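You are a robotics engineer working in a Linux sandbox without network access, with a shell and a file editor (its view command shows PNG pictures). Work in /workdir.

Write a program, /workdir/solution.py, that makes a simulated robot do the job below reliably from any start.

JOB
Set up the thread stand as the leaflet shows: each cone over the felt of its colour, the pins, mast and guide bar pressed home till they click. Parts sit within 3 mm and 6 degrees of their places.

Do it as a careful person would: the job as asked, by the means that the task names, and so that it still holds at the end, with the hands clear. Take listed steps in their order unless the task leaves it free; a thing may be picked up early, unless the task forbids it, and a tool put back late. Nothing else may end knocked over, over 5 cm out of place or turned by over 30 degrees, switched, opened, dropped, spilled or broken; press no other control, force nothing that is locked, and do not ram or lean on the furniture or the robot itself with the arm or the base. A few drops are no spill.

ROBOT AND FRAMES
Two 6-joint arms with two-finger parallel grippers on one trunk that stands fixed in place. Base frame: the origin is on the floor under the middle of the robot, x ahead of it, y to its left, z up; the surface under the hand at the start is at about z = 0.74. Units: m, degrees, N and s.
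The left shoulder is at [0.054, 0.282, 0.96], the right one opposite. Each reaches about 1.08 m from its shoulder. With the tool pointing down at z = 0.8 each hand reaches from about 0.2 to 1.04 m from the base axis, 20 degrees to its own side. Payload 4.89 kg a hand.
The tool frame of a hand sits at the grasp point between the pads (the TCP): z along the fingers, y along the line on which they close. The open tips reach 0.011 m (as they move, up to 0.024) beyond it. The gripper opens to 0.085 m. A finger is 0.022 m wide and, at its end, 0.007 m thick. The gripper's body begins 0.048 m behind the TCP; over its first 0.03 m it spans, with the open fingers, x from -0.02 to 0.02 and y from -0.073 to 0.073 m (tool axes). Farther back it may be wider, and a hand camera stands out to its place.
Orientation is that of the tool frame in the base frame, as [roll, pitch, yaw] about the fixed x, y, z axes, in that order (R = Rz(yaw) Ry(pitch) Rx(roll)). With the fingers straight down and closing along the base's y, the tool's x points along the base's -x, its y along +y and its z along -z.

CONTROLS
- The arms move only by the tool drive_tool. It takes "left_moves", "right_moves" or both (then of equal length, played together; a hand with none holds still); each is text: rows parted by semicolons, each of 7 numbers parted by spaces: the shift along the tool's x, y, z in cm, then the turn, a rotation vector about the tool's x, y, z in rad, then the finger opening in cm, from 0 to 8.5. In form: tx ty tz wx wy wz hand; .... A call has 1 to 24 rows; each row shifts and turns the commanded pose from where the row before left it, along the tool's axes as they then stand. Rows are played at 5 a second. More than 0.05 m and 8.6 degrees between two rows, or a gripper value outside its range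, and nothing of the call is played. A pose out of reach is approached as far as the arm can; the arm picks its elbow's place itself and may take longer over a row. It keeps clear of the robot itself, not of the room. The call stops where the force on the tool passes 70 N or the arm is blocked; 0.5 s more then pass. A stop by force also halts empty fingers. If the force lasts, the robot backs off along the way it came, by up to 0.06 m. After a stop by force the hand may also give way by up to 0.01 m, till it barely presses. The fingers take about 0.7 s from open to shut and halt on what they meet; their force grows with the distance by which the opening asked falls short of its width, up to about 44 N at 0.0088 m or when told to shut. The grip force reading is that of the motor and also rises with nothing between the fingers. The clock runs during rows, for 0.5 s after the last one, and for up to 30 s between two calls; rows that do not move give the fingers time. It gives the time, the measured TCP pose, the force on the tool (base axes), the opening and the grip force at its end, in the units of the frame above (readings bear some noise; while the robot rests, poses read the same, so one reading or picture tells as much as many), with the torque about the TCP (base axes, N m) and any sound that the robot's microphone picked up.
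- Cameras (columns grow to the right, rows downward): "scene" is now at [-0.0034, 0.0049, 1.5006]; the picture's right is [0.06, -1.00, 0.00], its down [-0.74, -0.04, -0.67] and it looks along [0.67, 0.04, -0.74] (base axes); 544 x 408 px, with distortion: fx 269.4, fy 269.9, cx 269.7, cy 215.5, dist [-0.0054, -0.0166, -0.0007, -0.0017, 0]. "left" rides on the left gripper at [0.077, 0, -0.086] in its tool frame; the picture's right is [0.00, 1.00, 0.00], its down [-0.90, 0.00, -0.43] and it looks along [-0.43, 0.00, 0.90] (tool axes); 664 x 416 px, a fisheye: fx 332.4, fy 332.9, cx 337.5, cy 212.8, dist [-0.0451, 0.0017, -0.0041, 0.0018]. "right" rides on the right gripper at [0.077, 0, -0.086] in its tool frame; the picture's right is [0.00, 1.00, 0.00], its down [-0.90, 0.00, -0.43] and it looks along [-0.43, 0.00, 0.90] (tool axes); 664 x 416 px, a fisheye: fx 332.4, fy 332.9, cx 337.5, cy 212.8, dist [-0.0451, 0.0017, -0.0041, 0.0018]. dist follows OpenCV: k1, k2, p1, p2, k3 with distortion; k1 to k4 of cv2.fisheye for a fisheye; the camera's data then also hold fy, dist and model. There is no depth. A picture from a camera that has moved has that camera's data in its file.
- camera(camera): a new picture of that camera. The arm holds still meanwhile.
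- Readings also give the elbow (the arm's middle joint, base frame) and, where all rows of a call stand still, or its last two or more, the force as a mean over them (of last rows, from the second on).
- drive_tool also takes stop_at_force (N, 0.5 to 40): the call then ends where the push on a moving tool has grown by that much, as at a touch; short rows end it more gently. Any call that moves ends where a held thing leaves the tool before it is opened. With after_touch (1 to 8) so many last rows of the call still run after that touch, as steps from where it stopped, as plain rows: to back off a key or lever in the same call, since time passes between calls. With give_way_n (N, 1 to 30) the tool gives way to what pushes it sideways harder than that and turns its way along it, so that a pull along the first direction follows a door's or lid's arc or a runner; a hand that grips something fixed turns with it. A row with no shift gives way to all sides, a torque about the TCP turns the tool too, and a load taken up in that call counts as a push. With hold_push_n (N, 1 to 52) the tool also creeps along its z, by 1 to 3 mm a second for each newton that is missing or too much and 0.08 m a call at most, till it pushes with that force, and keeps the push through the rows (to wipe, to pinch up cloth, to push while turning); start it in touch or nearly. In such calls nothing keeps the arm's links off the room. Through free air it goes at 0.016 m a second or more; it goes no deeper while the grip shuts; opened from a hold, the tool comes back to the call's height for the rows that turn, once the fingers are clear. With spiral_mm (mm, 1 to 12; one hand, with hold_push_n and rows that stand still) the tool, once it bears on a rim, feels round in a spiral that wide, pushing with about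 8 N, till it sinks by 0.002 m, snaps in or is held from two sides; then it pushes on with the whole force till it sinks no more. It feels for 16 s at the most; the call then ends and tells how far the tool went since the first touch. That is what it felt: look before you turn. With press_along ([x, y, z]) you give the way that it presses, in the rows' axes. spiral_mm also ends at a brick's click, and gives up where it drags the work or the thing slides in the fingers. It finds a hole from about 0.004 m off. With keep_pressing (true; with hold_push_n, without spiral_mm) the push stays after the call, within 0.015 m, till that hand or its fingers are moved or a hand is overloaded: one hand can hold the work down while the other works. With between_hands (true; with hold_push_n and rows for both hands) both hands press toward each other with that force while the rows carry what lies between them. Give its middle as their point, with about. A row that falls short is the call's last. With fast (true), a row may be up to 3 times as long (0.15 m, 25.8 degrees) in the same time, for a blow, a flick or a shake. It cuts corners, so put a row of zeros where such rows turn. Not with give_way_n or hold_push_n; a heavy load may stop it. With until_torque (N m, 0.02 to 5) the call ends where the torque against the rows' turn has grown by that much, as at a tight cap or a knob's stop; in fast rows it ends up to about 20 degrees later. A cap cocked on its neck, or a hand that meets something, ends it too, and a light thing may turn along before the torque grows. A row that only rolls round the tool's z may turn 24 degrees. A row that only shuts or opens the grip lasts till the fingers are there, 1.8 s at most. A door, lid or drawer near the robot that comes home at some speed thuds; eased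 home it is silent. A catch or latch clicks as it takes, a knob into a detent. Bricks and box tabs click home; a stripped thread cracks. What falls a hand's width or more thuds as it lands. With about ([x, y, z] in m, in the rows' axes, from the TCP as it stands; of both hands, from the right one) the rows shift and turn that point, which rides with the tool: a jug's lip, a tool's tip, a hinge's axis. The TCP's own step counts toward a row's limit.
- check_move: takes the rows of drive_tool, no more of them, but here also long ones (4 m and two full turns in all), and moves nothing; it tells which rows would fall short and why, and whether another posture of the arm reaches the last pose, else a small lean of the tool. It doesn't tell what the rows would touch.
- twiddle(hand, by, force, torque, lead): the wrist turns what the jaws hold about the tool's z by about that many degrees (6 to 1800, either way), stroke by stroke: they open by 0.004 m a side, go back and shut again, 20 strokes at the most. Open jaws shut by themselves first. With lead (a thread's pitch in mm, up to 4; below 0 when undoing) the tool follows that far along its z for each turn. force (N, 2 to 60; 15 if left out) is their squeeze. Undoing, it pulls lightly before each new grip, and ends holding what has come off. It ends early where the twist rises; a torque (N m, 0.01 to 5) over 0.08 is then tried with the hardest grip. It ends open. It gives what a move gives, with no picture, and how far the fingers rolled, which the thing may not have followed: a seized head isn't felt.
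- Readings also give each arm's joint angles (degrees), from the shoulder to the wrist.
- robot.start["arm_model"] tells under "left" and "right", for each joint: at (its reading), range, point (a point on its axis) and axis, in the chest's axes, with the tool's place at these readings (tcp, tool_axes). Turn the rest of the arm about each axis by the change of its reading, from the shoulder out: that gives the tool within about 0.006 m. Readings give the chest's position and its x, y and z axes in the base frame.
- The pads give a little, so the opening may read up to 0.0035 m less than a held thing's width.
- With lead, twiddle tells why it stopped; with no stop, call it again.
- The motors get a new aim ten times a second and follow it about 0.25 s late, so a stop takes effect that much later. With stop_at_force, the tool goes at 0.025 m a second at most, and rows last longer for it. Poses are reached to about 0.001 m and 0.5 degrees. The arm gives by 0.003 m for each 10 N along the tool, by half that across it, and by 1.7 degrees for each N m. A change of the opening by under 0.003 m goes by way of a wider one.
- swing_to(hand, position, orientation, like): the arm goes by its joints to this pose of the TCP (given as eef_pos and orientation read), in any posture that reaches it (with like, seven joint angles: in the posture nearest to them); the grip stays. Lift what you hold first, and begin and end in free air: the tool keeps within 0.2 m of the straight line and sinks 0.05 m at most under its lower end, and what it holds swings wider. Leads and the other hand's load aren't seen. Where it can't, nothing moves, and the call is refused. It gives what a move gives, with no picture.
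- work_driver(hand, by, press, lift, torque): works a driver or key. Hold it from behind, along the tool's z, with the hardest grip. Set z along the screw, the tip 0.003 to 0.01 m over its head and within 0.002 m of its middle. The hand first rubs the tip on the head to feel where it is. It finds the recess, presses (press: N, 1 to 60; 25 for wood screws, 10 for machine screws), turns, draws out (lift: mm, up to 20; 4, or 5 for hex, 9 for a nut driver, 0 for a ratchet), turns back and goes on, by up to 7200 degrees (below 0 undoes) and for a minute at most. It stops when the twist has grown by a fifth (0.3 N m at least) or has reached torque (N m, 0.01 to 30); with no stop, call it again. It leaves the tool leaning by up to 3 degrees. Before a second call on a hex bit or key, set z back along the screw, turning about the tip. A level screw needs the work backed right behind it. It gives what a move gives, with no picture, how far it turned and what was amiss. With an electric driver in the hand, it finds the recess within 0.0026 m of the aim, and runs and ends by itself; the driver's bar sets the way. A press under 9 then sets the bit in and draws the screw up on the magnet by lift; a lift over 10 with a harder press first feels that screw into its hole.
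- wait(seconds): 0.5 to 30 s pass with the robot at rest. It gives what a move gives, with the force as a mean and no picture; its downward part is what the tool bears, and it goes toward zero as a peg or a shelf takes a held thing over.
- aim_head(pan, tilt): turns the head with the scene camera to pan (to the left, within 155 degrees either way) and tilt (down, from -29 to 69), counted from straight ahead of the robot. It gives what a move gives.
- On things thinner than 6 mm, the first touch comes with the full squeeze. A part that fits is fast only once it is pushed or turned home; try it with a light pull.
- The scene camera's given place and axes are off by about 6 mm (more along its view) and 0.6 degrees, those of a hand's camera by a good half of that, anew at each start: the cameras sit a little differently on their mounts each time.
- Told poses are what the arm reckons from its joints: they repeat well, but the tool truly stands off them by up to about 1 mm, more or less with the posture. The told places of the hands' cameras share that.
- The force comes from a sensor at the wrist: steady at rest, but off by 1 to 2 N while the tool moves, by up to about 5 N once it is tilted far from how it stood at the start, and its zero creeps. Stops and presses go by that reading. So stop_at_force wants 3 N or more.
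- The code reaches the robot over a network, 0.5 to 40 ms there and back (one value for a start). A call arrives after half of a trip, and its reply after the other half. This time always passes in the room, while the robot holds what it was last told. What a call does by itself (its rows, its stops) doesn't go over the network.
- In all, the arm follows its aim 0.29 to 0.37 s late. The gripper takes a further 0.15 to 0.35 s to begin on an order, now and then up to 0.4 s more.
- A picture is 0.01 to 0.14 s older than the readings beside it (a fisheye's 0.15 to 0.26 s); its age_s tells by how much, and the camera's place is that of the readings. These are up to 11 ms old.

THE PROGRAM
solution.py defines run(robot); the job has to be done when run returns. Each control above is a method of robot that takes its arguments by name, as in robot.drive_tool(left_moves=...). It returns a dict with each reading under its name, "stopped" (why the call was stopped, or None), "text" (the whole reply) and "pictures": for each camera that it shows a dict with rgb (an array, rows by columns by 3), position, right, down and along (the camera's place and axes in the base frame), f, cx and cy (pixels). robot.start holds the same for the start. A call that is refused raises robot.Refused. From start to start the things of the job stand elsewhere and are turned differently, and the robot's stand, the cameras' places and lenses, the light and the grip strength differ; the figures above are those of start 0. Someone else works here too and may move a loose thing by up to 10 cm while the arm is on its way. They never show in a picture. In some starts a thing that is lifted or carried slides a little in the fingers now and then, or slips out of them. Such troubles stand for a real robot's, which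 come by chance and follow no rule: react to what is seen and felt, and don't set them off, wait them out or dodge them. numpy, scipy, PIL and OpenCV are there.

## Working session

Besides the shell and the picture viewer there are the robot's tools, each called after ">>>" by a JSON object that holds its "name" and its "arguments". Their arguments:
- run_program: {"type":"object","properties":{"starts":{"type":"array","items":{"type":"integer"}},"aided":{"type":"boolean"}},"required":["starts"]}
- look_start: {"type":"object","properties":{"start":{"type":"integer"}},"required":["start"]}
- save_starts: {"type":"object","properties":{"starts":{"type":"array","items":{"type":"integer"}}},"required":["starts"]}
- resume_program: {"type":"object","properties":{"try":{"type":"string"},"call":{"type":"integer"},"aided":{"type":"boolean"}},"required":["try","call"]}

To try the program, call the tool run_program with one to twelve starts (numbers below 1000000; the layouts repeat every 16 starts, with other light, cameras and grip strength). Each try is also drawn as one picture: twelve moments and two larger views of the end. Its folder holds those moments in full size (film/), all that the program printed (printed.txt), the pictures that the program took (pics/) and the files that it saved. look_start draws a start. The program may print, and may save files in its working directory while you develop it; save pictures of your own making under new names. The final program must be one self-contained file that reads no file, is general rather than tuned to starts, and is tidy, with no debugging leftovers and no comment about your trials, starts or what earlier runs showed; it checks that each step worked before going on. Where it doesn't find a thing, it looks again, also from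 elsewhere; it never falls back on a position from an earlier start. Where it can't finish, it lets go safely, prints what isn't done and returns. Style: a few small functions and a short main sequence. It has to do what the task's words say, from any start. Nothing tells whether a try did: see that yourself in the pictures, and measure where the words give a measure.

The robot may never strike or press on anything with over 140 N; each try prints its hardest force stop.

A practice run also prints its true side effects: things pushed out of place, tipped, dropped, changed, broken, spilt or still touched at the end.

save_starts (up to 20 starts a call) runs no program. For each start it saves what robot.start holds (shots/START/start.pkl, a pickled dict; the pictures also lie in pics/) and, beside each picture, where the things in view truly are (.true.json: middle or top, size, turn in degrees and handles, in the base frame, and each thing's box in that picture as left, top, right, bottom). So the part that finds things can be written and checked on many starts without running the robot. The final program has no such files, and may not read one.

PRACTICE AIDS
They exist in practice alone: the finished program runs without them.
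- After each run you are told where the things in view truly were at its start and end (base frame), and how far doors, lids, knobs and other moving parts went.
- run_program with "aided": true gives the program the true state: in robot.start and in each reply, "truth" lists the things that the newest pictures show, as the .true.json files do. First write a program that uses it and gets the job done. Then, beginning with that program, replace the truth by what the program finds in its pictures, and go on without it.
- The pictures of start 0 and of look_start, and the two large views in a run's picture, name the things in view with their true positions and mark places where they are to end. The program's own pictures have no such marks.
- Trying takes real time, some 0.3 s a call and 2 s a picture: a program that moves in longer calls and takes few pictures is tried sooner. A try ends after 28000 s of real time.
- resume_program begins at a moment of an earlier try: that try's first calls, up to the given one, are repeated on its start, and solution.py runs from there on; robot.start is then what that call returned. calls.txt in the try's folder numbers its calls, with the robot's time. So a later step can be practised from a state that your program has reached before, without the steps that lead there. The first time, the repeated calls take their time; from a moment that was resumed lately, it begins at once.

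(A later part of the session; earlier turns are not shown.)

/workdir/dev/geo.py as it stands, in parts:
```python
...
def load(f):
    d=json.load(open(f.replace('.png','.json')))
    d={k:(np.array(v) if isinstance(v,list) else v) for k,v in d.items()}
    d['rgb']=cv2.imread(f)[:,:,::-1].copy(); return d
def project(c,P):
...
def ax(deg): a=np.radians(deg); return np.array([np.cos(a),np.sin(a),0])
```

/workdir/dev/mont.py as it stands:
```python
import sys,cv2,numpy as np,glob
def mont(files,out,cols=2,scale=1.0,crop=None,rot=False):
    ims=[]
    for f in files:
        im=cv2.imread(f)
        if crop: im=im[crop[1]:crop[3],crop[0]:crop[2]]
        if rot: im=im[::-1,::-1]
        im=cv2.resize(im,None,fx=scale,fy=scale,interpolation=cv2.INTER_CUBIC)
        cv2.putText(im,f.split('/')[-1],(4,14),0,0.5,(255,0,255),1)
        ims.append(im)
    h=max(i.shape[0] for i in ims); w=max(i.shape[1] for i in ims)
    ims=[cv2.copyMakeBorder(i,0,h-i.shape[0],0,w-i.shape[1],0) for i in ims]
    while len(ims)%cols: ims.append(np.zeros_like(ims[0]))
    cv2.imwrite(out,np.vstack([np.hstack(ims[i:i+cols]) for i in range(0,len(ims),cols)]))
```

```bash
cd /workdir; cat runs/003*/printed.txt | cut -c1-420
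```

```text
<class 'list'> {'name': 'thread stand base', 'centre': [0.695, 0.058, 0.749], 'size': [0.27, 0.112, 0.018], 'yaw': -89.0, 'tilt': 0, 'foot_top_z': [0.74, 0.758]}
at [0.666  0.3084 0.8456] F [-0.6 -0.1  0.4] gap 0.0396 0.0 | None [] {}
shut [0.666  0.3084 0.8456] F [-0.7 -0.3 -0.3] gap 0.008 43.8 | None [] {}
lift [0.666  0.3085 0.8695] F [-0.2 -0.2 -0.5] gap 0.008 43.8 | None [] {}
up [0.6662 0.3084 0.9698] F [ 0.  -0.5 -0.8] gap 0.008 44.0 | None [] {}
   truth [([0.666, 0.308, 0.929], -105.0, 0), ([0.719, 0.294, 0.804], -104.0, 0), ([0.772, 0.281, 0.804], -104.0, 0)]
   truth [([0.677, 0.146, 0.815], -90.0, 0), ([0.719, 0.294, 0.804], -104.0, 0), ([0.772, 0.281, 0.804], -104.0, 0)]
touch [0.6774 0.1454 0.8515] F [ 0.1 -0.2  0.2] gap 0.008 43.4 | stopped in row 4 (left hand): the force on the tool changed by as much as was asked; the commanded pose now lies on the row's line, as far along as the tool got ["stopped in row 4 (left hand): the force on the tool changed by as much as was asked; the commanded pose now lies on the row's line, as far along as the tool got"] {}
spiral [0.6784 0.1452 0.8503] F [-1.4  1.1  8.7] gap 0.008 44.2 | None ['the left tool went since the first touch: [0.0006, -0.0001, -0.0009]'] {'the left tool went since the first touch': [0.0006, -0.0001, -0.0009]}
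clock: 34.2
left_eef_pos: [0.6784, 0.1452, 0.8503]
left_orientation: [179.9, 0.1, 179.5]
left_force: [-1.4, 1.1, 8.7]
left_mean force: [-0.18, -0.13, 7.59]
left_ft_torque: [0.15, 0.02, 0.02]
left_finger_gap: 0.008
left_grip_force: 44.2
left_joint angles: [12.6, 34.1, 0.0, 89.9, 124.1, 90.1, 12.1]
left_elbow: [0.291, 0.3609, 1.312]
right_eef_pos: [0.4499, -0.5, 1.0501]
right_orientation: [179.9, 0.0, 180.0]
right_force: [-0.1, 0.2, -0.3]
right_mean force: [-0.25, 0.33, -0.35]
right_ft_torque: [-0.03, 0.0, -0.01]
right_finger_gap: 0.0852
right_grip_force: 0.1
right_joint angles: [-31.3, -14.8, 0.0, 116.4, 101.5, 90.0, -31.3]
right_elbow: [-0.0288, -0.357, 1.3709]
left joints allow a turn about the tool's z of: [180.0, -160.0]
the left tool went since the first touch: [0.0006, -0.0001, -0.0009]
chest position: [-0.0003, 0.0, 0.96]
chest axes: [[1.0, 0.0, 0.0002], [0.0, 1.0, 0.0], [-0.0002, 0.0, 1.0]]
head pan, tilt: [3.4, 48.0]
   truth [([0.677, 0.146, 0.81], -89.0, 3), ([0.719, 0.294, 0.804], -104.0, 0), ([0.772, 0.281, 0.804], -104.0, 0)]
pull [0.678  0.1451 0.8505] F [0.8 0.1 4.3] gap 0.008 44.2 | None [] {}
   truth [([0.75, 0.14, 0.762], -80.0, 101), ([0.719, 0.294, 0.804], -104.0, 0), ([0.772, 0.281, 0.804], -104.0, 0)]
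at [0.7171 0.2949 0.8411] F [ 0.1 -0.3  0.6] gap 0.0405 0.1 | None [] {}
shut [0.7171 0.2949 0.841 ] F [-0.2 -0.6  0.2] gap 0.008 43.9 | None [] {}
lift [0.7166 0.2949 0.8656] F [-0.5  0.4 -1. ] gap 0.008 43.6 | None [] {}
up [0.7168 0.295  0.9657] F [-0.3 -0.2 -0.5] gap 0.008 43.8 | None [] {}
   truth [([0.75, 0.14, 0.762], -80.0, 101), ([0.719, 0.294, 0.929], -105.0, 0), ([0.772, 0.281, 0.804], -104.0, 0)]
   truth [([0.75, 0.139, 0.762], -85.0, 100), ([0.681, 0.058, 0.816], -91.0, 0), ([0.772, 0.281, 0.804], -104.0, 0)]
step [0.6788 0.058  0.8504] F [-0.4  0.1 -0.1] gap 0.008 43.8 | None [] {}
step [0.6788 0.0579 0.8493] F [-0.8 -0.3 -0.3] gap 0.008 43.9 | None [] {}
step [0.6787 0.058  0.8471] F [-0.4 -0.1 -0.1] gap 0.008 43.7 | None [] {}
step [0.6788 0.058  0.8461] F [-0.6 -0.3 -0.1] gap 0.008 43.8 | None [] {}
step [0.6789 0.0579 0.8448] F [-0.1 -0.3  1. ] gap 0.008 44.1 | None [] {}
step [0.6791 0.0578 0.8438] F [-0.1 -0.3  2. ] gap 0.008 43.1 | None [] {}
step [0.6789 0.058  0.8432] F [-0.4 -0.5  3.5] gap 0.008 44.2 | None [] {}
step [0.6789 0.0579 0.8412] F [-0.6  0.   3. ] gap 0.008 43.8 | None [] {}
step [0.6788 0.058  0.8407] F [-1.   0.   4.9] gap 0.008 44.0 | None [] {}
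step [0.6789 0.0578 0.8398] F [-1.2  0.2  6.8] gap 0.008 43.5 | None [] {}
step [0.6789 0.0578 0.8393] F [-1.5  0.2  8.7] gap 0.008 43.3 | None [] {}
step [0.679  0.0576 0.8387] F [-2.1  0.1 10.4] gap 0.008 43.4 | None [] {}
step [0.6792 0.0577 0.8359] F [-1.5  0.6  7.7] gap 0.008 43.6 | None ['heard: snap'] {'heard': 'snap'}
step [0.6791 0.0578 0.835 ] F [-1.5  1.   9.2] gap 0.008 44.4 | None [] {}
   truth [([0.75, 0.139, 0.762], -85.0, 100), ([0.681, 0.058, 0.799], -91.0, 0), ([0.772, 0.281, 0.804], -104.0, 0)]
pull [0.6791 0.0579 0.835 ] F [-0.9  0.5  5.8] gap 0.008 43.6 | None [] {}
   truth [([0.75, 0.139, 0.762], -85.0, 100), ([0.681, 0.058, 0.799], -91.0, 0), ([0.772, 0.281, 0.804], -104.0, 0)]
at [0.7705 0.2821 0.8409] F [-0.8 -0.7  0.1] gap 0.0405 0.0 | None [] {}
shut [0.7706 0.2821 0.8408] F [-0.8 -0.5 -0.3] gap 0.008 43.8 | None [] {}
lift [0.7708 0.2822 0.8657] F [-0.3  0.2 -0.3] gap 0.008 44.0 | None [] {}
up [0.7708 0.2822 0.9653] F [-0.3 -0.3 -0.7] gap 0.008 43.8 | None [] {}
   truth [([0.75, 0.139, 0.762], -85.0, 100), ([0.681, 0.058, 0.799], -91.0, 0), ([0.772, 0.281, 0.929], -105.0, 0)]
   truth [([0.75, 0.139, 0.762], -85.0, 100), ([0.681, 0.058, 0.799], -91.0, 0), ([0.684, -0.03, 0.816], -91.0, 0)]
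spiral [ 0.6781 -0.0294  0.8343] F [ 0.1 -0.6  2. ] gap 0.008 43.8 | stopped in row 4 (left hand): it sank and bears again, or is held from two sides; the commanded pose is now the measured one ['the left tool went since the first touch: [-0.0036, 0.0005, -0.0123]', 'heard: snap', 'stopped in row 4 (left hand): it sank and bears again, or is held from two sides; the commanded pose is now the measured one'] {'the left
   truth [([0.75, 0.139, 0.762], -85.0, 100), ([0.681, 0.058, 0.799], -91.0, 0), ([0.681, -0.03, 0.799], -91.0, 2)]
pull [ 0.6781 -0.0294  0.8343] F [ 0.4 -0.3 -2.6] gap 0.008 43.5 | None [] {}
   truth [([0.75, 0.139, 0.762], -85.0, 100), ([0.681, 0.058, 0.799], -91.0, 0), ([0.681, -0.03, 0.799], -91.0, 1)]
at [0.8272 0.4276 0.7849] F [-0.1  0.   0.9] gap 0.0553 0.0 | None [] {}
shut [0.8271 0.4275 0.7851] F [-0.5 -0.6  1.3] gap 0.0236 44.0 | None [] {}
lift [0.827  0.4278 0.8095] F [-0.6  0.   0.1] gap 0.0236 44.1 | None [] {}
up [0.827  0.4278 0.9301] F [-0.1  0.2 -0.3] gap 0.0236 43.7 | None [] {}
   truth [([0.826, 0.427, 0.902], -140.0, 0), ([0.565, 0.278, 0.757], -143.0, 0), ([0.599, 0.426, 0.757], -102.0, 0)]
   truth [([0.676, 0.145, 0.873], -140.0, 0), ([0.565, 0.278, 0.757], -143.0, 0), ([0.599, 0.426, 0.757], -102.0, 0)]
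touch [0.6779 0.1456 0.8031] F [-0.9 -0.1  0.8] gap 0.0236 43.8 | stopped in row 11 (left hand): the force on the tool changed by as much as was asked; the commanded pose now lies on the row's line, as far along as the tool got ["stopped in row 11 (left hand): the force on the tool changed by as much as was asked; the commanded pose now lies on the row's line, as far along as the tool got"] {}
   truth [([0.676, 0.145, 0.775], -140.0, 0), ([0.565, 0.278, 0.757], -143.0, 0), ([0.599, 0.426, 0.757], -102.0, 0)]
at [0.5652 0.2778 0.7851] F [-0.2 -0.2  0.5] gap 0.0553 0.1 | None [] {}
shut [0.5652 0.2778 0.7852] F [-0.5 -0.9  0.7] gap 0.0 35.6 | None [] {}
lift [0.565  0.2776 0.8103] F [-0.8 -0.2 -0.8] gap 0.0 35.3 | None [] {}
up [0.565  0.2776 0.9308] F [-0.9  0.4  0.5] gap 0.0 35.1 | None [] {}
   truth [([0.676, 0.145, 0.775], -140.0, 0), ([0.613, 0.243, 0.757], -141.0, 0), ([0.599, 0.426, 0.757], -102.0, 0)]
   truth [([0.676, 0.145, 0.775], -140.0, 0), ([0.613, 0.243, 0.757], -141.0, 0), ([0.599, 0.426, 0.757], -102.0, 0)]
touch [0.6787 0.0573 0.8746] F [-1.2 -0.1  0.9] gap 0.0 33.7 | stopped in row 4 (left hand): the force on the tool changed by as much as was asked; the commanded pose now lies on the row's line, as far along as the tool got ["stopped in row 4 (left hand): the force on the tool changed by as much as was asked; the commanded pose now lies on the row's line, as far along as the tool got"] {}
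spiral [0.6785 0.0562 0.8747] F [-0.2  1.1  5.6] gap 0.0 34.1 | None ['the left tool went since the first touch: [-0.0006, -0.0008, -0.0001]'] {'the left tool went since the first touch': [-0.0006, -0.0008, -0.0001]}
touch [0.6787 0.0562 0.8748] F [-0.6 -0.2 -0.1] gap 0.0 34.2 | stopped in row 1 (left hand): the force on the tool changed by as much as was asked; the commanded pose now lies on the row's line, as far along as the tool got ["stopped in row 1 (left hand): the force on the tool changed by as much as was asked; the commanded pose now lies on the row's line, as far along as the tool got"] {}
   truth [([0.676, 0.145, 0.775], -140.0, 0), ([0.613, 0.243, 0.757], -141.0, 0), ([0.599, 0.426, 0.757], -102.0, 0)]
at [0.5957 0.4263 0.7867] F [-0.7 -0.3  0.2] gap 0.0547 0.0 | None [] {}
shut [0.5956 0.4263 0.7866] F [-0.9 -0.4  0.1] gap 0.0228 43.4 | None [] {}
lift [0.5952 0.4261 0.8117] F [-0.4  0.  -0.8] gap 0.0228 43.6 | None [] {}
up [0.5964 0.4259 0.9314] F [-0.2  0.4 -0.3] gap 0.0228 43.4 | None [] {}
   truth [([0.676, 0.145, 0.775], -140.0, 0), ([0.613, 0.243, 0.757], -141.0, 0), ([0.6, 0.425, 0.902], -102.0, 0)]
   truth [([0.676, 0.145, 0.775], -140.0, 0), ([0.613, 0.243, 0.757], -141.0, 0), ([0.684, -0.03, 0.872], -102.0, 0)]
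touch [ 0.6805 -0.0307  0.8972] F [ 0.1 -0.2 -0.1] gap 0.0228 43.5 | stopped in row 2 (left hand): the force on the tool changed by as much as was asked; the commanded pose now lies on the row's line, as far along as the tool got ["stopped in row 2 (left hand): the force on the tool changed by as much as was asked; the commanded pose now lies on the row's line, as far along as the tool got"] {}
spiral [ 0.6797 -0.0305  0.8179] F [-0.7  0.3 -0.1] gap 0.0228 43.5 | None [] {}
touch [ 0.6796 -0.0305  0.8078] F [-1.6 -0.1  1.3] gap 0.0228 44.5 | stopped in row 3 (left hand): the force on the tool changed by as much as was asked; the commanded pose now lies on the row's line, as far along as the tool got ["stopped in row 3 (left hand): the force on the tool changed by as much as was asked; the commanded pose now lies on the row's line, as far along as the tool got"] {}
   truth [([0.676, 0.145, 0.775], -140.0, 0), ([0.613, 0.243, 0.757], -141.0, 0), ([0.683, -0.03, 0.778], -103.0, 1)]
at [ 0.86   -0.2894  0.8055] F [-0.3 -0.2  0. ] gap 0.0751 0.0 | None [] {}
shut [ 0.8602 -0.2887  0.8059] F [-0.1 -0.3  0. ] gap 0.0417 44.0 | None [] {}
lift [ 0.8602 -0.2885  0.8305] F [ 0.   0.  -1.3] gap 0.0417 43.1 | None [] {}
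up [ 0.8598 -0.289   0.9395] F [ 0.2  0.1 -0.9] gap 0.0417 43.4 | None [] {}
   truth [([0.859, -0.288, 0.908], -163.0, 0)]
   truth [([0.677, 0.146, 0.891], -163.0, 0)]
touch [0.6779 0.146  0.8265] F [-0.4 -0.2  1. ] gap 0.0417 44.0 | stopped in row 11 (right hand): the force on the tool changed by as much as was asked; the commanded pose now lies on the row's line, as far along as the tool got ["stopped in row 11 (right hand): the force on the tool changed by as much as was asked; the commanded pose now lies on the row's line, as far along as the tool got"] {}
   truth [([0.677, 0.146, 0.795], -163.0, 0)]
at [ 0.4539 -0.1122  0.8047] F [-0.3  0.   0.2] gap 0.0751 0.1 | None [] {}
shut [ 0.4538 -0.1123  0.8049] F [-0.5  0.1  0.3] gap 0.0423 43.9 | None [] {}
lift [ 0.4536 -0.1122  0.8295] F [ 0.   0.1 -1.3] gap 0.0423 43.5 | None [] {}
up [ 0.4536 -0.1125  0.94  ] F [ 0.   0.2 -1.1] gap 0.0423 43.4 | None [] {}
   truth [([0.454, -0.112, 0.909], 33.0, 0)]
   truth [([0.679, 0.058, 0.891], 33.0, 0)]
touch [0.6786 0.0576 0.8226] F [0.1 0.  1.4] gap 0.0423 43.6 | stopped in row 11 (right hand): the force on the tool changed by as much as was asked; the commanded pose now lies on the row's line, as far along as the tool got ["stopped in row 11 (right hand): the force on the tool changed by as much as was asked; the commanded pose now lies on the row's line, as far along as the tool got"] {}
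   truth [([0.679, 0.058, 0.792], 32.0, 0)]
at [0.5378 0.0898 0.8047] F [-0.3  0.1 -0.1] gap 0.0751 0.0 | None [] {}
shut [0.5377 0.0898 0.805 ] F [0.1 0.2 0. ] gap 0.0435 43.0 | None [] {}
lift [0.5378 0.09   0.8296] F [-0.4  0.1 -1.2] gap 0.0435 42.8 | None [] {}
up [0.5376 0.0897 0.9399] F [-0.5  0.  -1.4] gap 0.0435 42.8 | None [] {}
   truth [([0.538, 0.09, 0.909], 180.0, 0)]
   truth [([0.681, -0.031, 0.891], 180.0, 0)]
touch [ 0.6807 -0.0308  0.8286] F [-0.8 -0.3  0.5] gap 0.0435 43.2 | stopped in row 11 (right hand): the force on the tool changed by as much as was asked; the commanded pose now lies on the row's line, as far along as the tool got ["stopped in row 11 (right hand): the force on the tool changed by as much as was asked; the commanded pose now lies on the row's line, as far along as the tool got"] {}
   truth [([0.681, -0.03, 0.798], 180.0, 0)]
at [ 0.6892 -0.3408  0.7696] F [ 0.2 -0.4 -0.2] gap 0.0452 0.0 | None [] {}
shut [ 0.6891 -0.3408  0.7698] F [ 0.  -0.4  0.4] gap 0.0172 43.6 | None [] {}
lift [ 0.6891 -0.3408  0.7945] F [-0.2  0.  -0.5] gap 0.0172 43.7 | None [] {}
up [ 0.6897 -0.3409  0.9209] F [-0.6 -0.4 -0.6] gap 0.0172 43.6 | None [] {}
   truth [([0.69, -0.34, 0.898], 16.0, 0), ([0.794, -0.134, 0.747], 12.0, 0), ([0.789, -0.317, 0.747], -66.0, 0)]
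   truth [([0.677, 0.146, 0.862], 17.0, 0), ([0.794, -0.134, 0.747], 12.0, 0), ([0.789, -0.317, 0.747], -66.0, 0)]
touch [0.6772 0.1454 0.8587] F [-0.4 -0.1  1. ] gap 0.0172 43.9 | stopped in row 4 (right hand): the force on the tool changed by as much as was asked; the commanded pose now lies on the row's line, as far along as the tool got ["stopped in row 4 (right hand): the force on the tool changed by as much as was asked; the commanded pose now lies on the row's line, as far along as the tool got"] {}
   truth [([0.677, 0.146, 0.836], 17.0, 0), ([0.794, -0.134, 0.747], 12.0, 0), ([0.789, -0.317, 0.747], -66.0, 0)]
at [ 0.7945 -0.1337  0.7694] F [-0.3  0.  -0.1] gap 0.0449 0.0 | None [] {}
shut [ 0.7947 -0.1338  0.7693] F [-0.4  0.1  0.2] gap 0.0177 44.1 | None [] {}
lift [ 0.7951 -0.1338  0.794 ] F [-0.7 -0.3 -0.8] gap 0.0177 43.6 | None [] {}
up [ 0.794  -0.1341  0.9207] F [-0.4 -0.3 -1.1] gap 0.0177 43.8 | None [] {}
   truth [([0.677, 0.146, 0.836], 17.0, 0), ([0.793, -0.134, 0.898], 12.0, 0), ([0.789, -0.317, 0.747], -66.0, 0)]
   truth [([0.677, 0.146, 0.836], 17.0, 0), ([0.678, 0.058, 0.862], 12.0, 0), ([0.789, -0.317, 0.747], -66.0, 0)]
touch [0.6797 0.0575 0.8553] F [-0.4  0.2  0.8] gap 0.0177 44.4 | stopped in row 4 (right hand): the force on the tool changed by as much as was asked; the commanded pose now lies on the row's line, as far along as the tool got ["stopped in row 4 (right hand): the force on the tool changed by as much as was asked; the commanded pose now lies on the row's line, as far along as the tool got"] {}
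   truth [([0.677, 0.146, 0.836], 17.0, 0), ([0.679, 0.058, 0.833], 12.0, 0), ([0.789, -0.317, 0.747], -66.0, 0)]
at [ 0.7881 -0.3166  0.7683] F [-0.1  0.3  0. ] gap 0.0452 0.0 | None [] {}
shut [ 0.788  -0.3166  0.7685] F [-0.4  0.1 -0.1] gap 0.0168 44.0 | None [] {}
lift [ 0.788  -0.3169  0.7935] F [-0.5 -0.3 -0.9] gap 0.0168 43.8 | None [] {}
up [ 0.7886 -0.317   0.9192] F [-0.5  0.  -0.6] gap 0.0168 43.9 | None [] {}
   truth [([0.677, 0.146, 0.836], 17.0, 0), ([0.679, 0.058, 0.833], 12.0, 0), ([0.789, -0.316, 0.898], -67.0, 0)]
   truth [([0.677, 0.146, 0.836], 17.0, 0), ([0.679, 0.058, 0.833], 12.0, 0), ([0.68, -0.029, 0.863], -67.0, 0)]
touch [ 0.6798 -0.0298  0.8606] F [ 0.2 -0.2  1.2] gap 0.0168 43.6 | stopped in row 4 (right hand): the force on the tool changed by as much as was asked; the commanded pose now lies on the row's line, as far along as the tool got ["stopped in row 4 (right hand): the force on the tool changed by as much as was asked; the commanded pose now lies on the row's line, as far along as the tool got"] {}
   truth [([0.677, 0.146, 0.836], 17.0, 0), ([0.679, 0.058, 0.833], 12.0, 0), ([0.681, -0.03, 0.839], -67.0, 1)]
at [0.8328 0.264  0.8834] F [-0.1  0.   0.5] gap 0.0405 0.1 | None [] {}
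shut [0.8329 0.264  0.8832] F [ 0.2  0.6 -0.2] gap 0.0083 43.1 | None [] {}
lift [0.8326 0.263  0.9082] F [-0.2 -0.5 -0.3] gap 0.0083 43.1 | None [] {}
up [0.8324 0.263  1.0208] F [-0.2 -0.1 -1.2] gap 0.0083 43.2 | None [] {}
   truth [([0.832, 0.264, 0.97], -104.0, 1)]
   truth [([0.729, 0.059, 0.843], -89.0, 1)]
touch [0.7286 0.0577 0.8892] F [-0.3 -0.4  0.1] gap 0.0083 42.6 | stopped in row 4 (left hand): the force on the tool changed by as much as was asked; the commanded pose now lies on the row's line, as far along as the tool got ["stopped in row 4 (left hand): the force on the tool changed by as much as was asked; the commanded pose now lies on the row's line, as far along as the tool got"] {}
spiral [0.7334 0.0561 0.8764] F [0.3 1.  0.1] gap 0.0083 43.1 | stopped in row 4 (left hand): it sank and bears again, or is held from two sides; the commanded pose is now the measured one ['the left tool went since the first touch: [0.0046, -0.0013, -0.0127]', 'heard: snap', 'stopped in row 4 (left hand): it sank and bears again, or is held from two sides; the commanded pose is now the measured one'] {'the left tool
   truth [([0.733, 0.059, 0.827], -89.0, 0)]
at [0.8333 0.0152 0.7672] F [-0.3  0.1  0.1] gap 0.0449 0.0 | None [] {}
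shut [0.8332 0.0152 0.767 ] F [-0.1 -0.2  0.4] gap 0.018 44.0 | None [] {}
lift [0.8331 0.0152 0.7914] F [-0.2  0.  -0.9] gap 0.018 43.6 | None [] {}
up [0.8328 0.015  0.969 ] F [-0.4 -0.8 -1. ] gap 0.018 44.0 | None [] {}
   truth [([0.833, 0.015, 0.95], -119.0, 0)]
   truth [([0.73, 0.059, 0.92], -89.0, 0)]
touch [0.731  0.0588 0.9343] F [0.2 0.3 1.4] gap 0.018 43.7 | stopped in row 4 (left hand): the force on the tool changed by as much as was asked; the commanded pose now lies on the row's line, as far along as the tool got ["stopped in row 4 (left hand): the force on the tool changed by as much as was asked; the commanded pose now lies on the row's line, as far along as the tool got"] {}
spiral [0.7341 0.0579 0.9235] F [-3.9  0.4  2.1] gap 0.018 44.1 | stopped in row 4 (left hand): it sank and bears again, or is held from two sides; the commanded pose is now the measured one ['the left tool went since the first touch: [0.0028, -0.0008, -0.0108]', 'heard: snap', 'stopped in row 4 (left hand): it sank and bears again, or is held from two sides; the commanded pose is now the measured one'] {'the left to
   truth [([0.733, 0.059, 0.904], -89.0, 0)]
```

```bash
cd /workdir; sed -n 8,22p runs/003_start0/calls.txt | tr '\n' '|'; ls runs/003_start0/pics | grep png | tr '\n' ' '
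```

```text
8 9.9 s drive_tool|9 11.1 s drive_tool|10 11.2 s camera|11 13.5 s drive_tool|12 15.6 s drive_tool|13 15.7 s camera|14 17.0 s drive_tool|15 34.2 s drive_tool|16 34.3 s camera|17 35.5 s drive_tool|18 37.2 s drive_tool|19 38.5 s drive_tool|20 38.5 s camera|21 39.4 s drive_tool|22 40.8 s drive_tool|000_left.png 000_right.png 000_scene.png 006_left.png 012_left.png 015_left.png 020_left.png 024_left.png 029_left.png 035_left.png 039_left.png 057_left.png 062_left.png 067_left.png 073_left.png 077_left.png 080_left.png 084_left.png 089_left.png 095_left.png 098_left.png 103_left.png 107_left.png 113_left.png 117_left.png 124_left.png 129_left.png 134_left.png 138_left.png 145_left.png 151_right.png 156_right.png 160_right.png 164_right.png 169_right.png 174_right.png 177_right.png 182_right.png 186_right.png 191_right.png 195_right.png 199_right.png 203_right.png 209_right.png 212_right.png 216_right.png 221_right.png 226_right.png 229_right.png 233_right.png 238_right.png 243_right.png 246_right.png 250_right.png 256_left.png 261_left.png 264_left.png 270_left.png 274_left.png 279_left.png 281_right.png 284_left.png 285_right.png 291_left.png 292_right.png 
```

```bash
cd /workdir; python3 -c "
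import sys;sys.path.insert(0,'dev')
from mont import *
R='runs/003_start0/pics/'
f=[R+x+'.png' for x in '015_left 020_left 024_left 089_left 113_left 138_left 177_right 229_right 270_left 284_left 285_right 292_right'.split()]
mont(f,'dev/a.png',3,1.1,crop=(100,0,580,416))
"
```

```text
(no output)
```

View /workdir/dev/a.png

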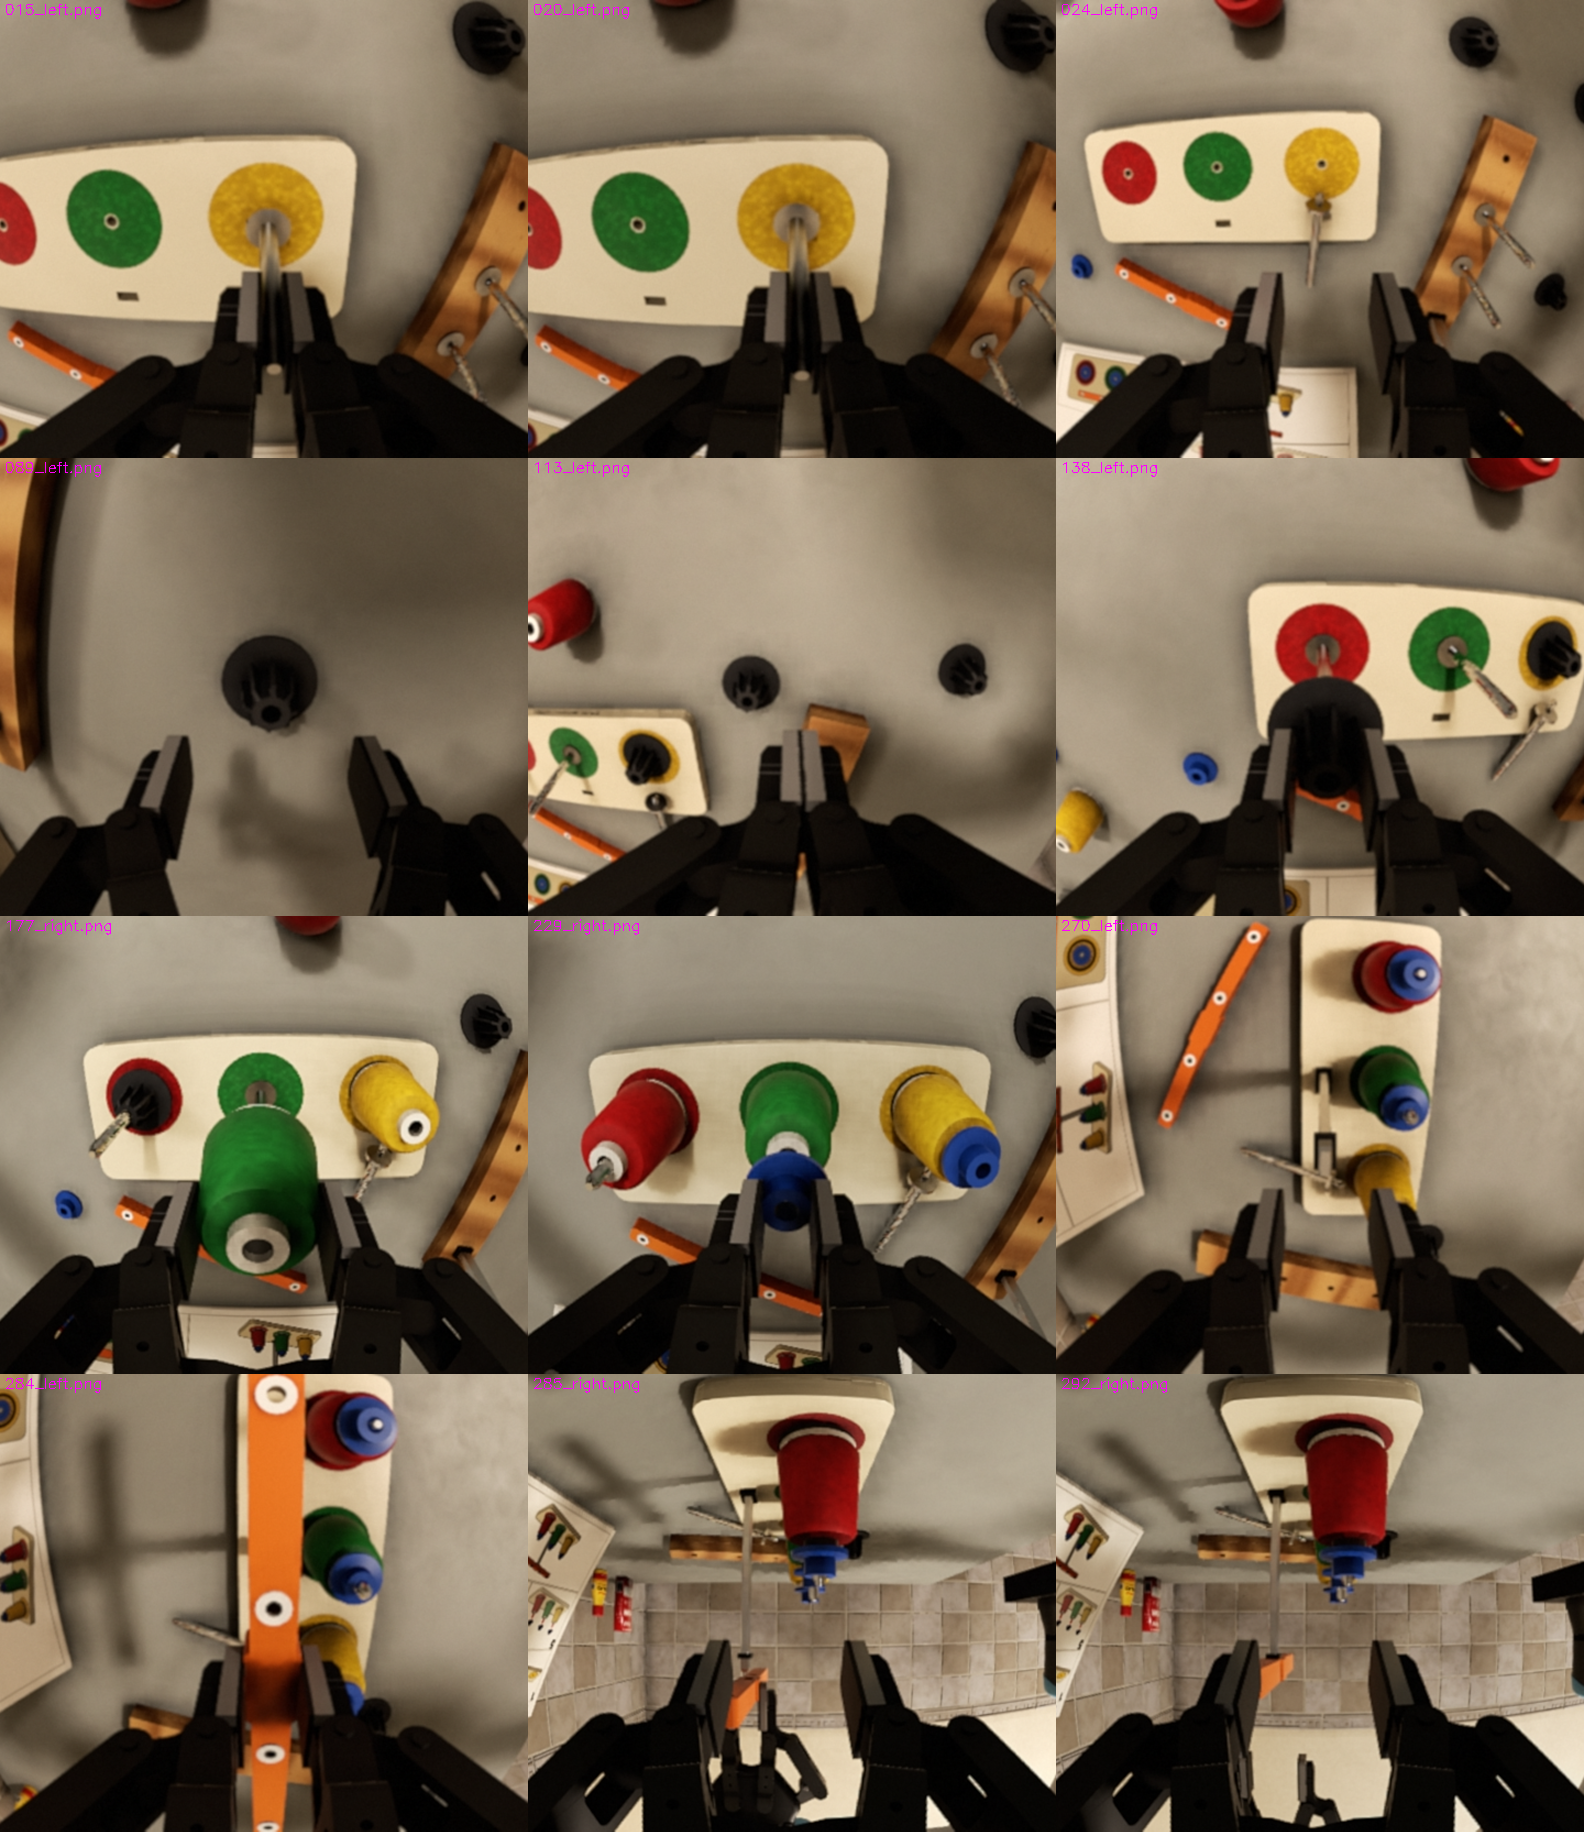

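```bash
cd /workdir; cat >> dev/geo.py <<'E'
def rays(c,uv):
    uv=np.asarray(uv,float).reshape(-1,1,2); K=np.array([[c['f'],0,c['cx']],[0,c['fy'],c['cy']],[0,0,1]])
    n=(cv2.fisheye.undistortPoints(uv,K,np.array(c['dist'])) if c['model']=='fisheye' else cv2.undistortPoints(uv,K,np.array(c['dist']))).reshape(-1,2)
    return n[:,:1]*c['right']+n[:,1:]*c['down']+c['along']
def onplane(c,uv,z):
    r=rays(c,uv); return c['position']+r*((z-c['position'][2])/r[:,2:])
E
cat > dev/t.py <<'E'
import sys;sys.path.insert(0,'dev')
from geo import *
import pickle
from scipy.optimize import least_squares
np.set_printoptions(precision=3,suppress=True)
C={0:[(372,273),(612,281),(630,93),(369,87)],1:[(1177-900,370),(1410-900,360),(1406-900,190),(1163-900,197)],2:[(345,928-675),(556,931-675),(568,764-675),(340,760-675)],
4:[(328,254),(544,262),(556,90),(322,82)],6:[(309,938-675),(577,956-675),(603,743-675),(313,722-675)],7:[(1262-900,912-675),(1521-900,912-675),(1535-900,708-675),(1254-900,708-675)],
11:[(1213-900,959-675),(1440-900,941-675),(1435-900,765-675),(1190-900,779-675)],12:[(386,376),(591,380),(599,224),(384,223)],14:[(319,955-675),(529,923-675),(514,757-675),(283,786-675)]}
for s,c in C.items():
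    p=pickle.load(open(f'shots/{s}/start.pkl','rb'))['pictures']['scene']
    uv=(np.array(c)+.5)/2.5-.5+[90,60]
    def f(x):
        u=ax(x[2]+90); up=ax(x[2])*np.sin(np.radians(x[5]))+np.array([0,0,np.cos(np.radians(x[5]))]); o=np.array([x[0],x[1],.74])
        return (project(p,np.array([o+u*x[3]/2,o-u*x[3]/2,o-u*x[3]/2+up*x[4],o+u*x[3]/2+up*x[4]]))-uv).ravel()
    r=least_squares(f,[1,0,0,.4,.3,15]); print(s,r.x,round(r.cost,2))
# table corners
for s,pts in {0:[(135,200),(0,420),(778,207),(900,420),(0,590),(900,632)],4:[(128,195),(0,400),(700,192),(878,540),(0,553)],12:[(245,312),(10,632),(755,325)],14:[(110,890-675),(890,1197-675),(700,860-675)]}.items():
    p=pickle.load(open(f'shots/{s}/start.pkl','rb'))['pictures']['scene']
    print(s,onplane(p,(np.array(pts)+.5)/2.5-.5+[90,60],.74)[:,:2].round(2).tolist())
# colours
from collections import defaultdict
D=defaultdict(list)
for s in range(16):
    st=pickle.load(open(f'shots/{s}/start.pkl','rb'))
    for cam in('scene','left','right'):
        p=st['pictures'][cam]; T=json.load(open(f'shots/{s}/pics/000_{cam}.true.json'))['things']
        g=np.stack(np.meshgrid(np.arange(.45,.95,.01),np.arange(-.4,.45,.01),[.74]),-1).reshape(-1,3)
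        def samp(P):
            uv=np.round(project(p,np.array(P))).astype(int).reshape(-1,2); h,w=p['rgb'].shape[:2]
            ok=(uv[:,0]>40)&(uv[:,0]<w-40)&(uv[:,1]>0)&(uv[:,1]<(h if cam=='scene' else 260))
            return p['rgb'][uv[ok,1],uv[ok,0]].astype(float)
        tab=np.median(samp(g),0); D['table'].append(tab); wb=tab.mean()/tab
        def add(n,P):
            v=samp(P)
            if len(v):
                v=np.median(v,0)*wb; hsv=cv2.cvtColor(np.float32(v/tab.mean())[None,None],cv2.COLOR_RGB2HSV)[0,0]; hsv[0]=(hsv[0]+30)%360-30; D[n].append(hsv)
        for o in T:
            c=np.array(o['centre']); u=ax(o['yaw']); v=ax(o['yaw']+90); Z=np.array([0,0,1.])
            if 'base' in o['name']:
                for k,n in zip((-1,0,1),'ygr'): add('felt'+n,[c+Z*.009+u*k*.088-v*.015+ax(a)*.02 for a in range(0,360,30)])
                add('cream',[c+Z*.009+u*k+v*.035 for k in(-.1,-.05,.05,.1)])
            elif 'block' in o['name']: add('wood',[c+Z*.012+v*k+u*j for k in np.arange(-.11,.11,.01) for j in(-.017,.017)])
            elif 'bar' in o['name']: add('bar',[c+Z*.004+u*k for k in(-.07,-.06,-.05,0,.05,.06,.07)])
            elif 'pin' not in o['name'] and 'mast' not in o['name']: add(o['name'],[c-Z*o['size'][2]*.2])
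for k,v in D.items(): print(k,len(v),np.percentile(v,[3,10,50,90,97],axis=0).T.round(2).tolist())
E
python3 dev/t.py
```

```text
0 [ 0.956 -0.012  0.636  0.43   0.307 29.434] 0.03
1 [ 1.048  0.052  1.763  0.422  0.301 28.535] 0.01
2 [ 1.023  0.065  1.544  0.423  0.305 30.695] 0.14
4 [ 1.024  0.009 -4.591  0.419  0.304 28.557] 0.13
6 [ 0.931  0.185  2.158  0.426  0.312 31.262] 1.47
7 [ 1.007 -0.067  0.265  0.426  0.305 29.401] 0.01
11 [ 1.018 -0.085  1.197  0.425  0.306 29.251] 0.02
12 [ 1.055  0.006  2.959  0.422  0.308 26.452] 0.13
14 [ 1.008 -0.028 11.372  0.43   0.305 29.737] 0.63
0 [[1.16, 0.72], [0.58, 0.7], [1.22, -0.59], [0.66, -0.62], [0.32, 0.57], [0.33, -0.5]]
4 [[1.26, 0.68], [0.67, 0.69], [1.25, -0.57], [0.4, -0.57], [0.41, 0.57]]
12 [[1.28, 0.59], [0.43, 0.63], [1.31, -0.61]]
14 [[1.23, 0.65], [0.39, -0.64], [1.26, -0.67]]
table 48 [[143.46, 152.0, 169.5, 191.3, 200.88], [132.46, 140.1, 160.0, 182.9, 189.59], [110.69, 120.1, 139.0, 172.3, 175.59]]
felty 41 [[47.54, 48.52, 51.17, 53.23, 54.04], [0.42, 0.49, 0.7, 0.77, 0.8], [1.19, 1.24, 1.29, 1.39, 1.42]]
feltg 43 [[113.98, 119.26, 126.07, 127.96, 129.19], [0.23, 0.4, 0.57, 0.64, 0.65], [0.69, 0.72, 0.8, 0.88, 1.16]]
feltr 45 [[-1.72, -1.33, -0.7, 0.9, 2.69], [0.37, 0.63, 0.73, 0.8, 0.83], [1.01, 1.03, 1.08, 1.16, 1.34]]
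cream 41 [[37.42, 53.62, 152.91, 212.01, 230.12], [0.01, 0.02, 0.03, 0.08, 0.09], [1.33, 1.34, 1.46, 1.6, 1.65]]
black cone holder 89 [[-24.68, -10.59, 33.27, 286.29, 305.88], [0.02, 0.04, 0.16, 0.75, 1.0], [0.01, 0.02, 0.07, 0.27, 0.39]]
yellow thread cone 31 [[41.99, 42.58, 48.07, 52.31, 55.01], [0.74, 0.75, 0.84, 0.89, 0.91], [0.86, 0.9, 1.16, 1.36, 1.45]]
blue spool cap 91 [[222.1, 223.94, 225.72, 228.34, 232.81], [0.1, 0.36, 0.77, 0.97, 1.0], [0.3, 0.42, 0.77, 1.06, 1.14]]
green thread cone 32 [[110.62, 118.46, 126.64, 129.62, 136.52], [0.25, 0.68, 0.72, 0.85, 0.89], [0.23, 0.29, 0.54, 0.74, 0.82]]
red thread cone 37 [[-1.35, -1.0, -0.39, 1.21, 1.81], [0.55, 0.75, 0.89, 0.93, 0.93], [0.49, 0.6, 0.92, 1.1, 1.14]]
bar 28 [[16.23, 19.27, 24.94, 29.63, 30.32], [0.39, 0.5, 0.78, 0.93, 0.96], [0.65, 0.85, 1.27, 1.4, 1.47]]
wood 35 [[25.46, 26.72, 29.27, 31.59, 32.31], [0.46, 0.48, 0.57, 0.67, 0.73], [0.5, 0.59, 0.87, 1.01, 1.02]]
```

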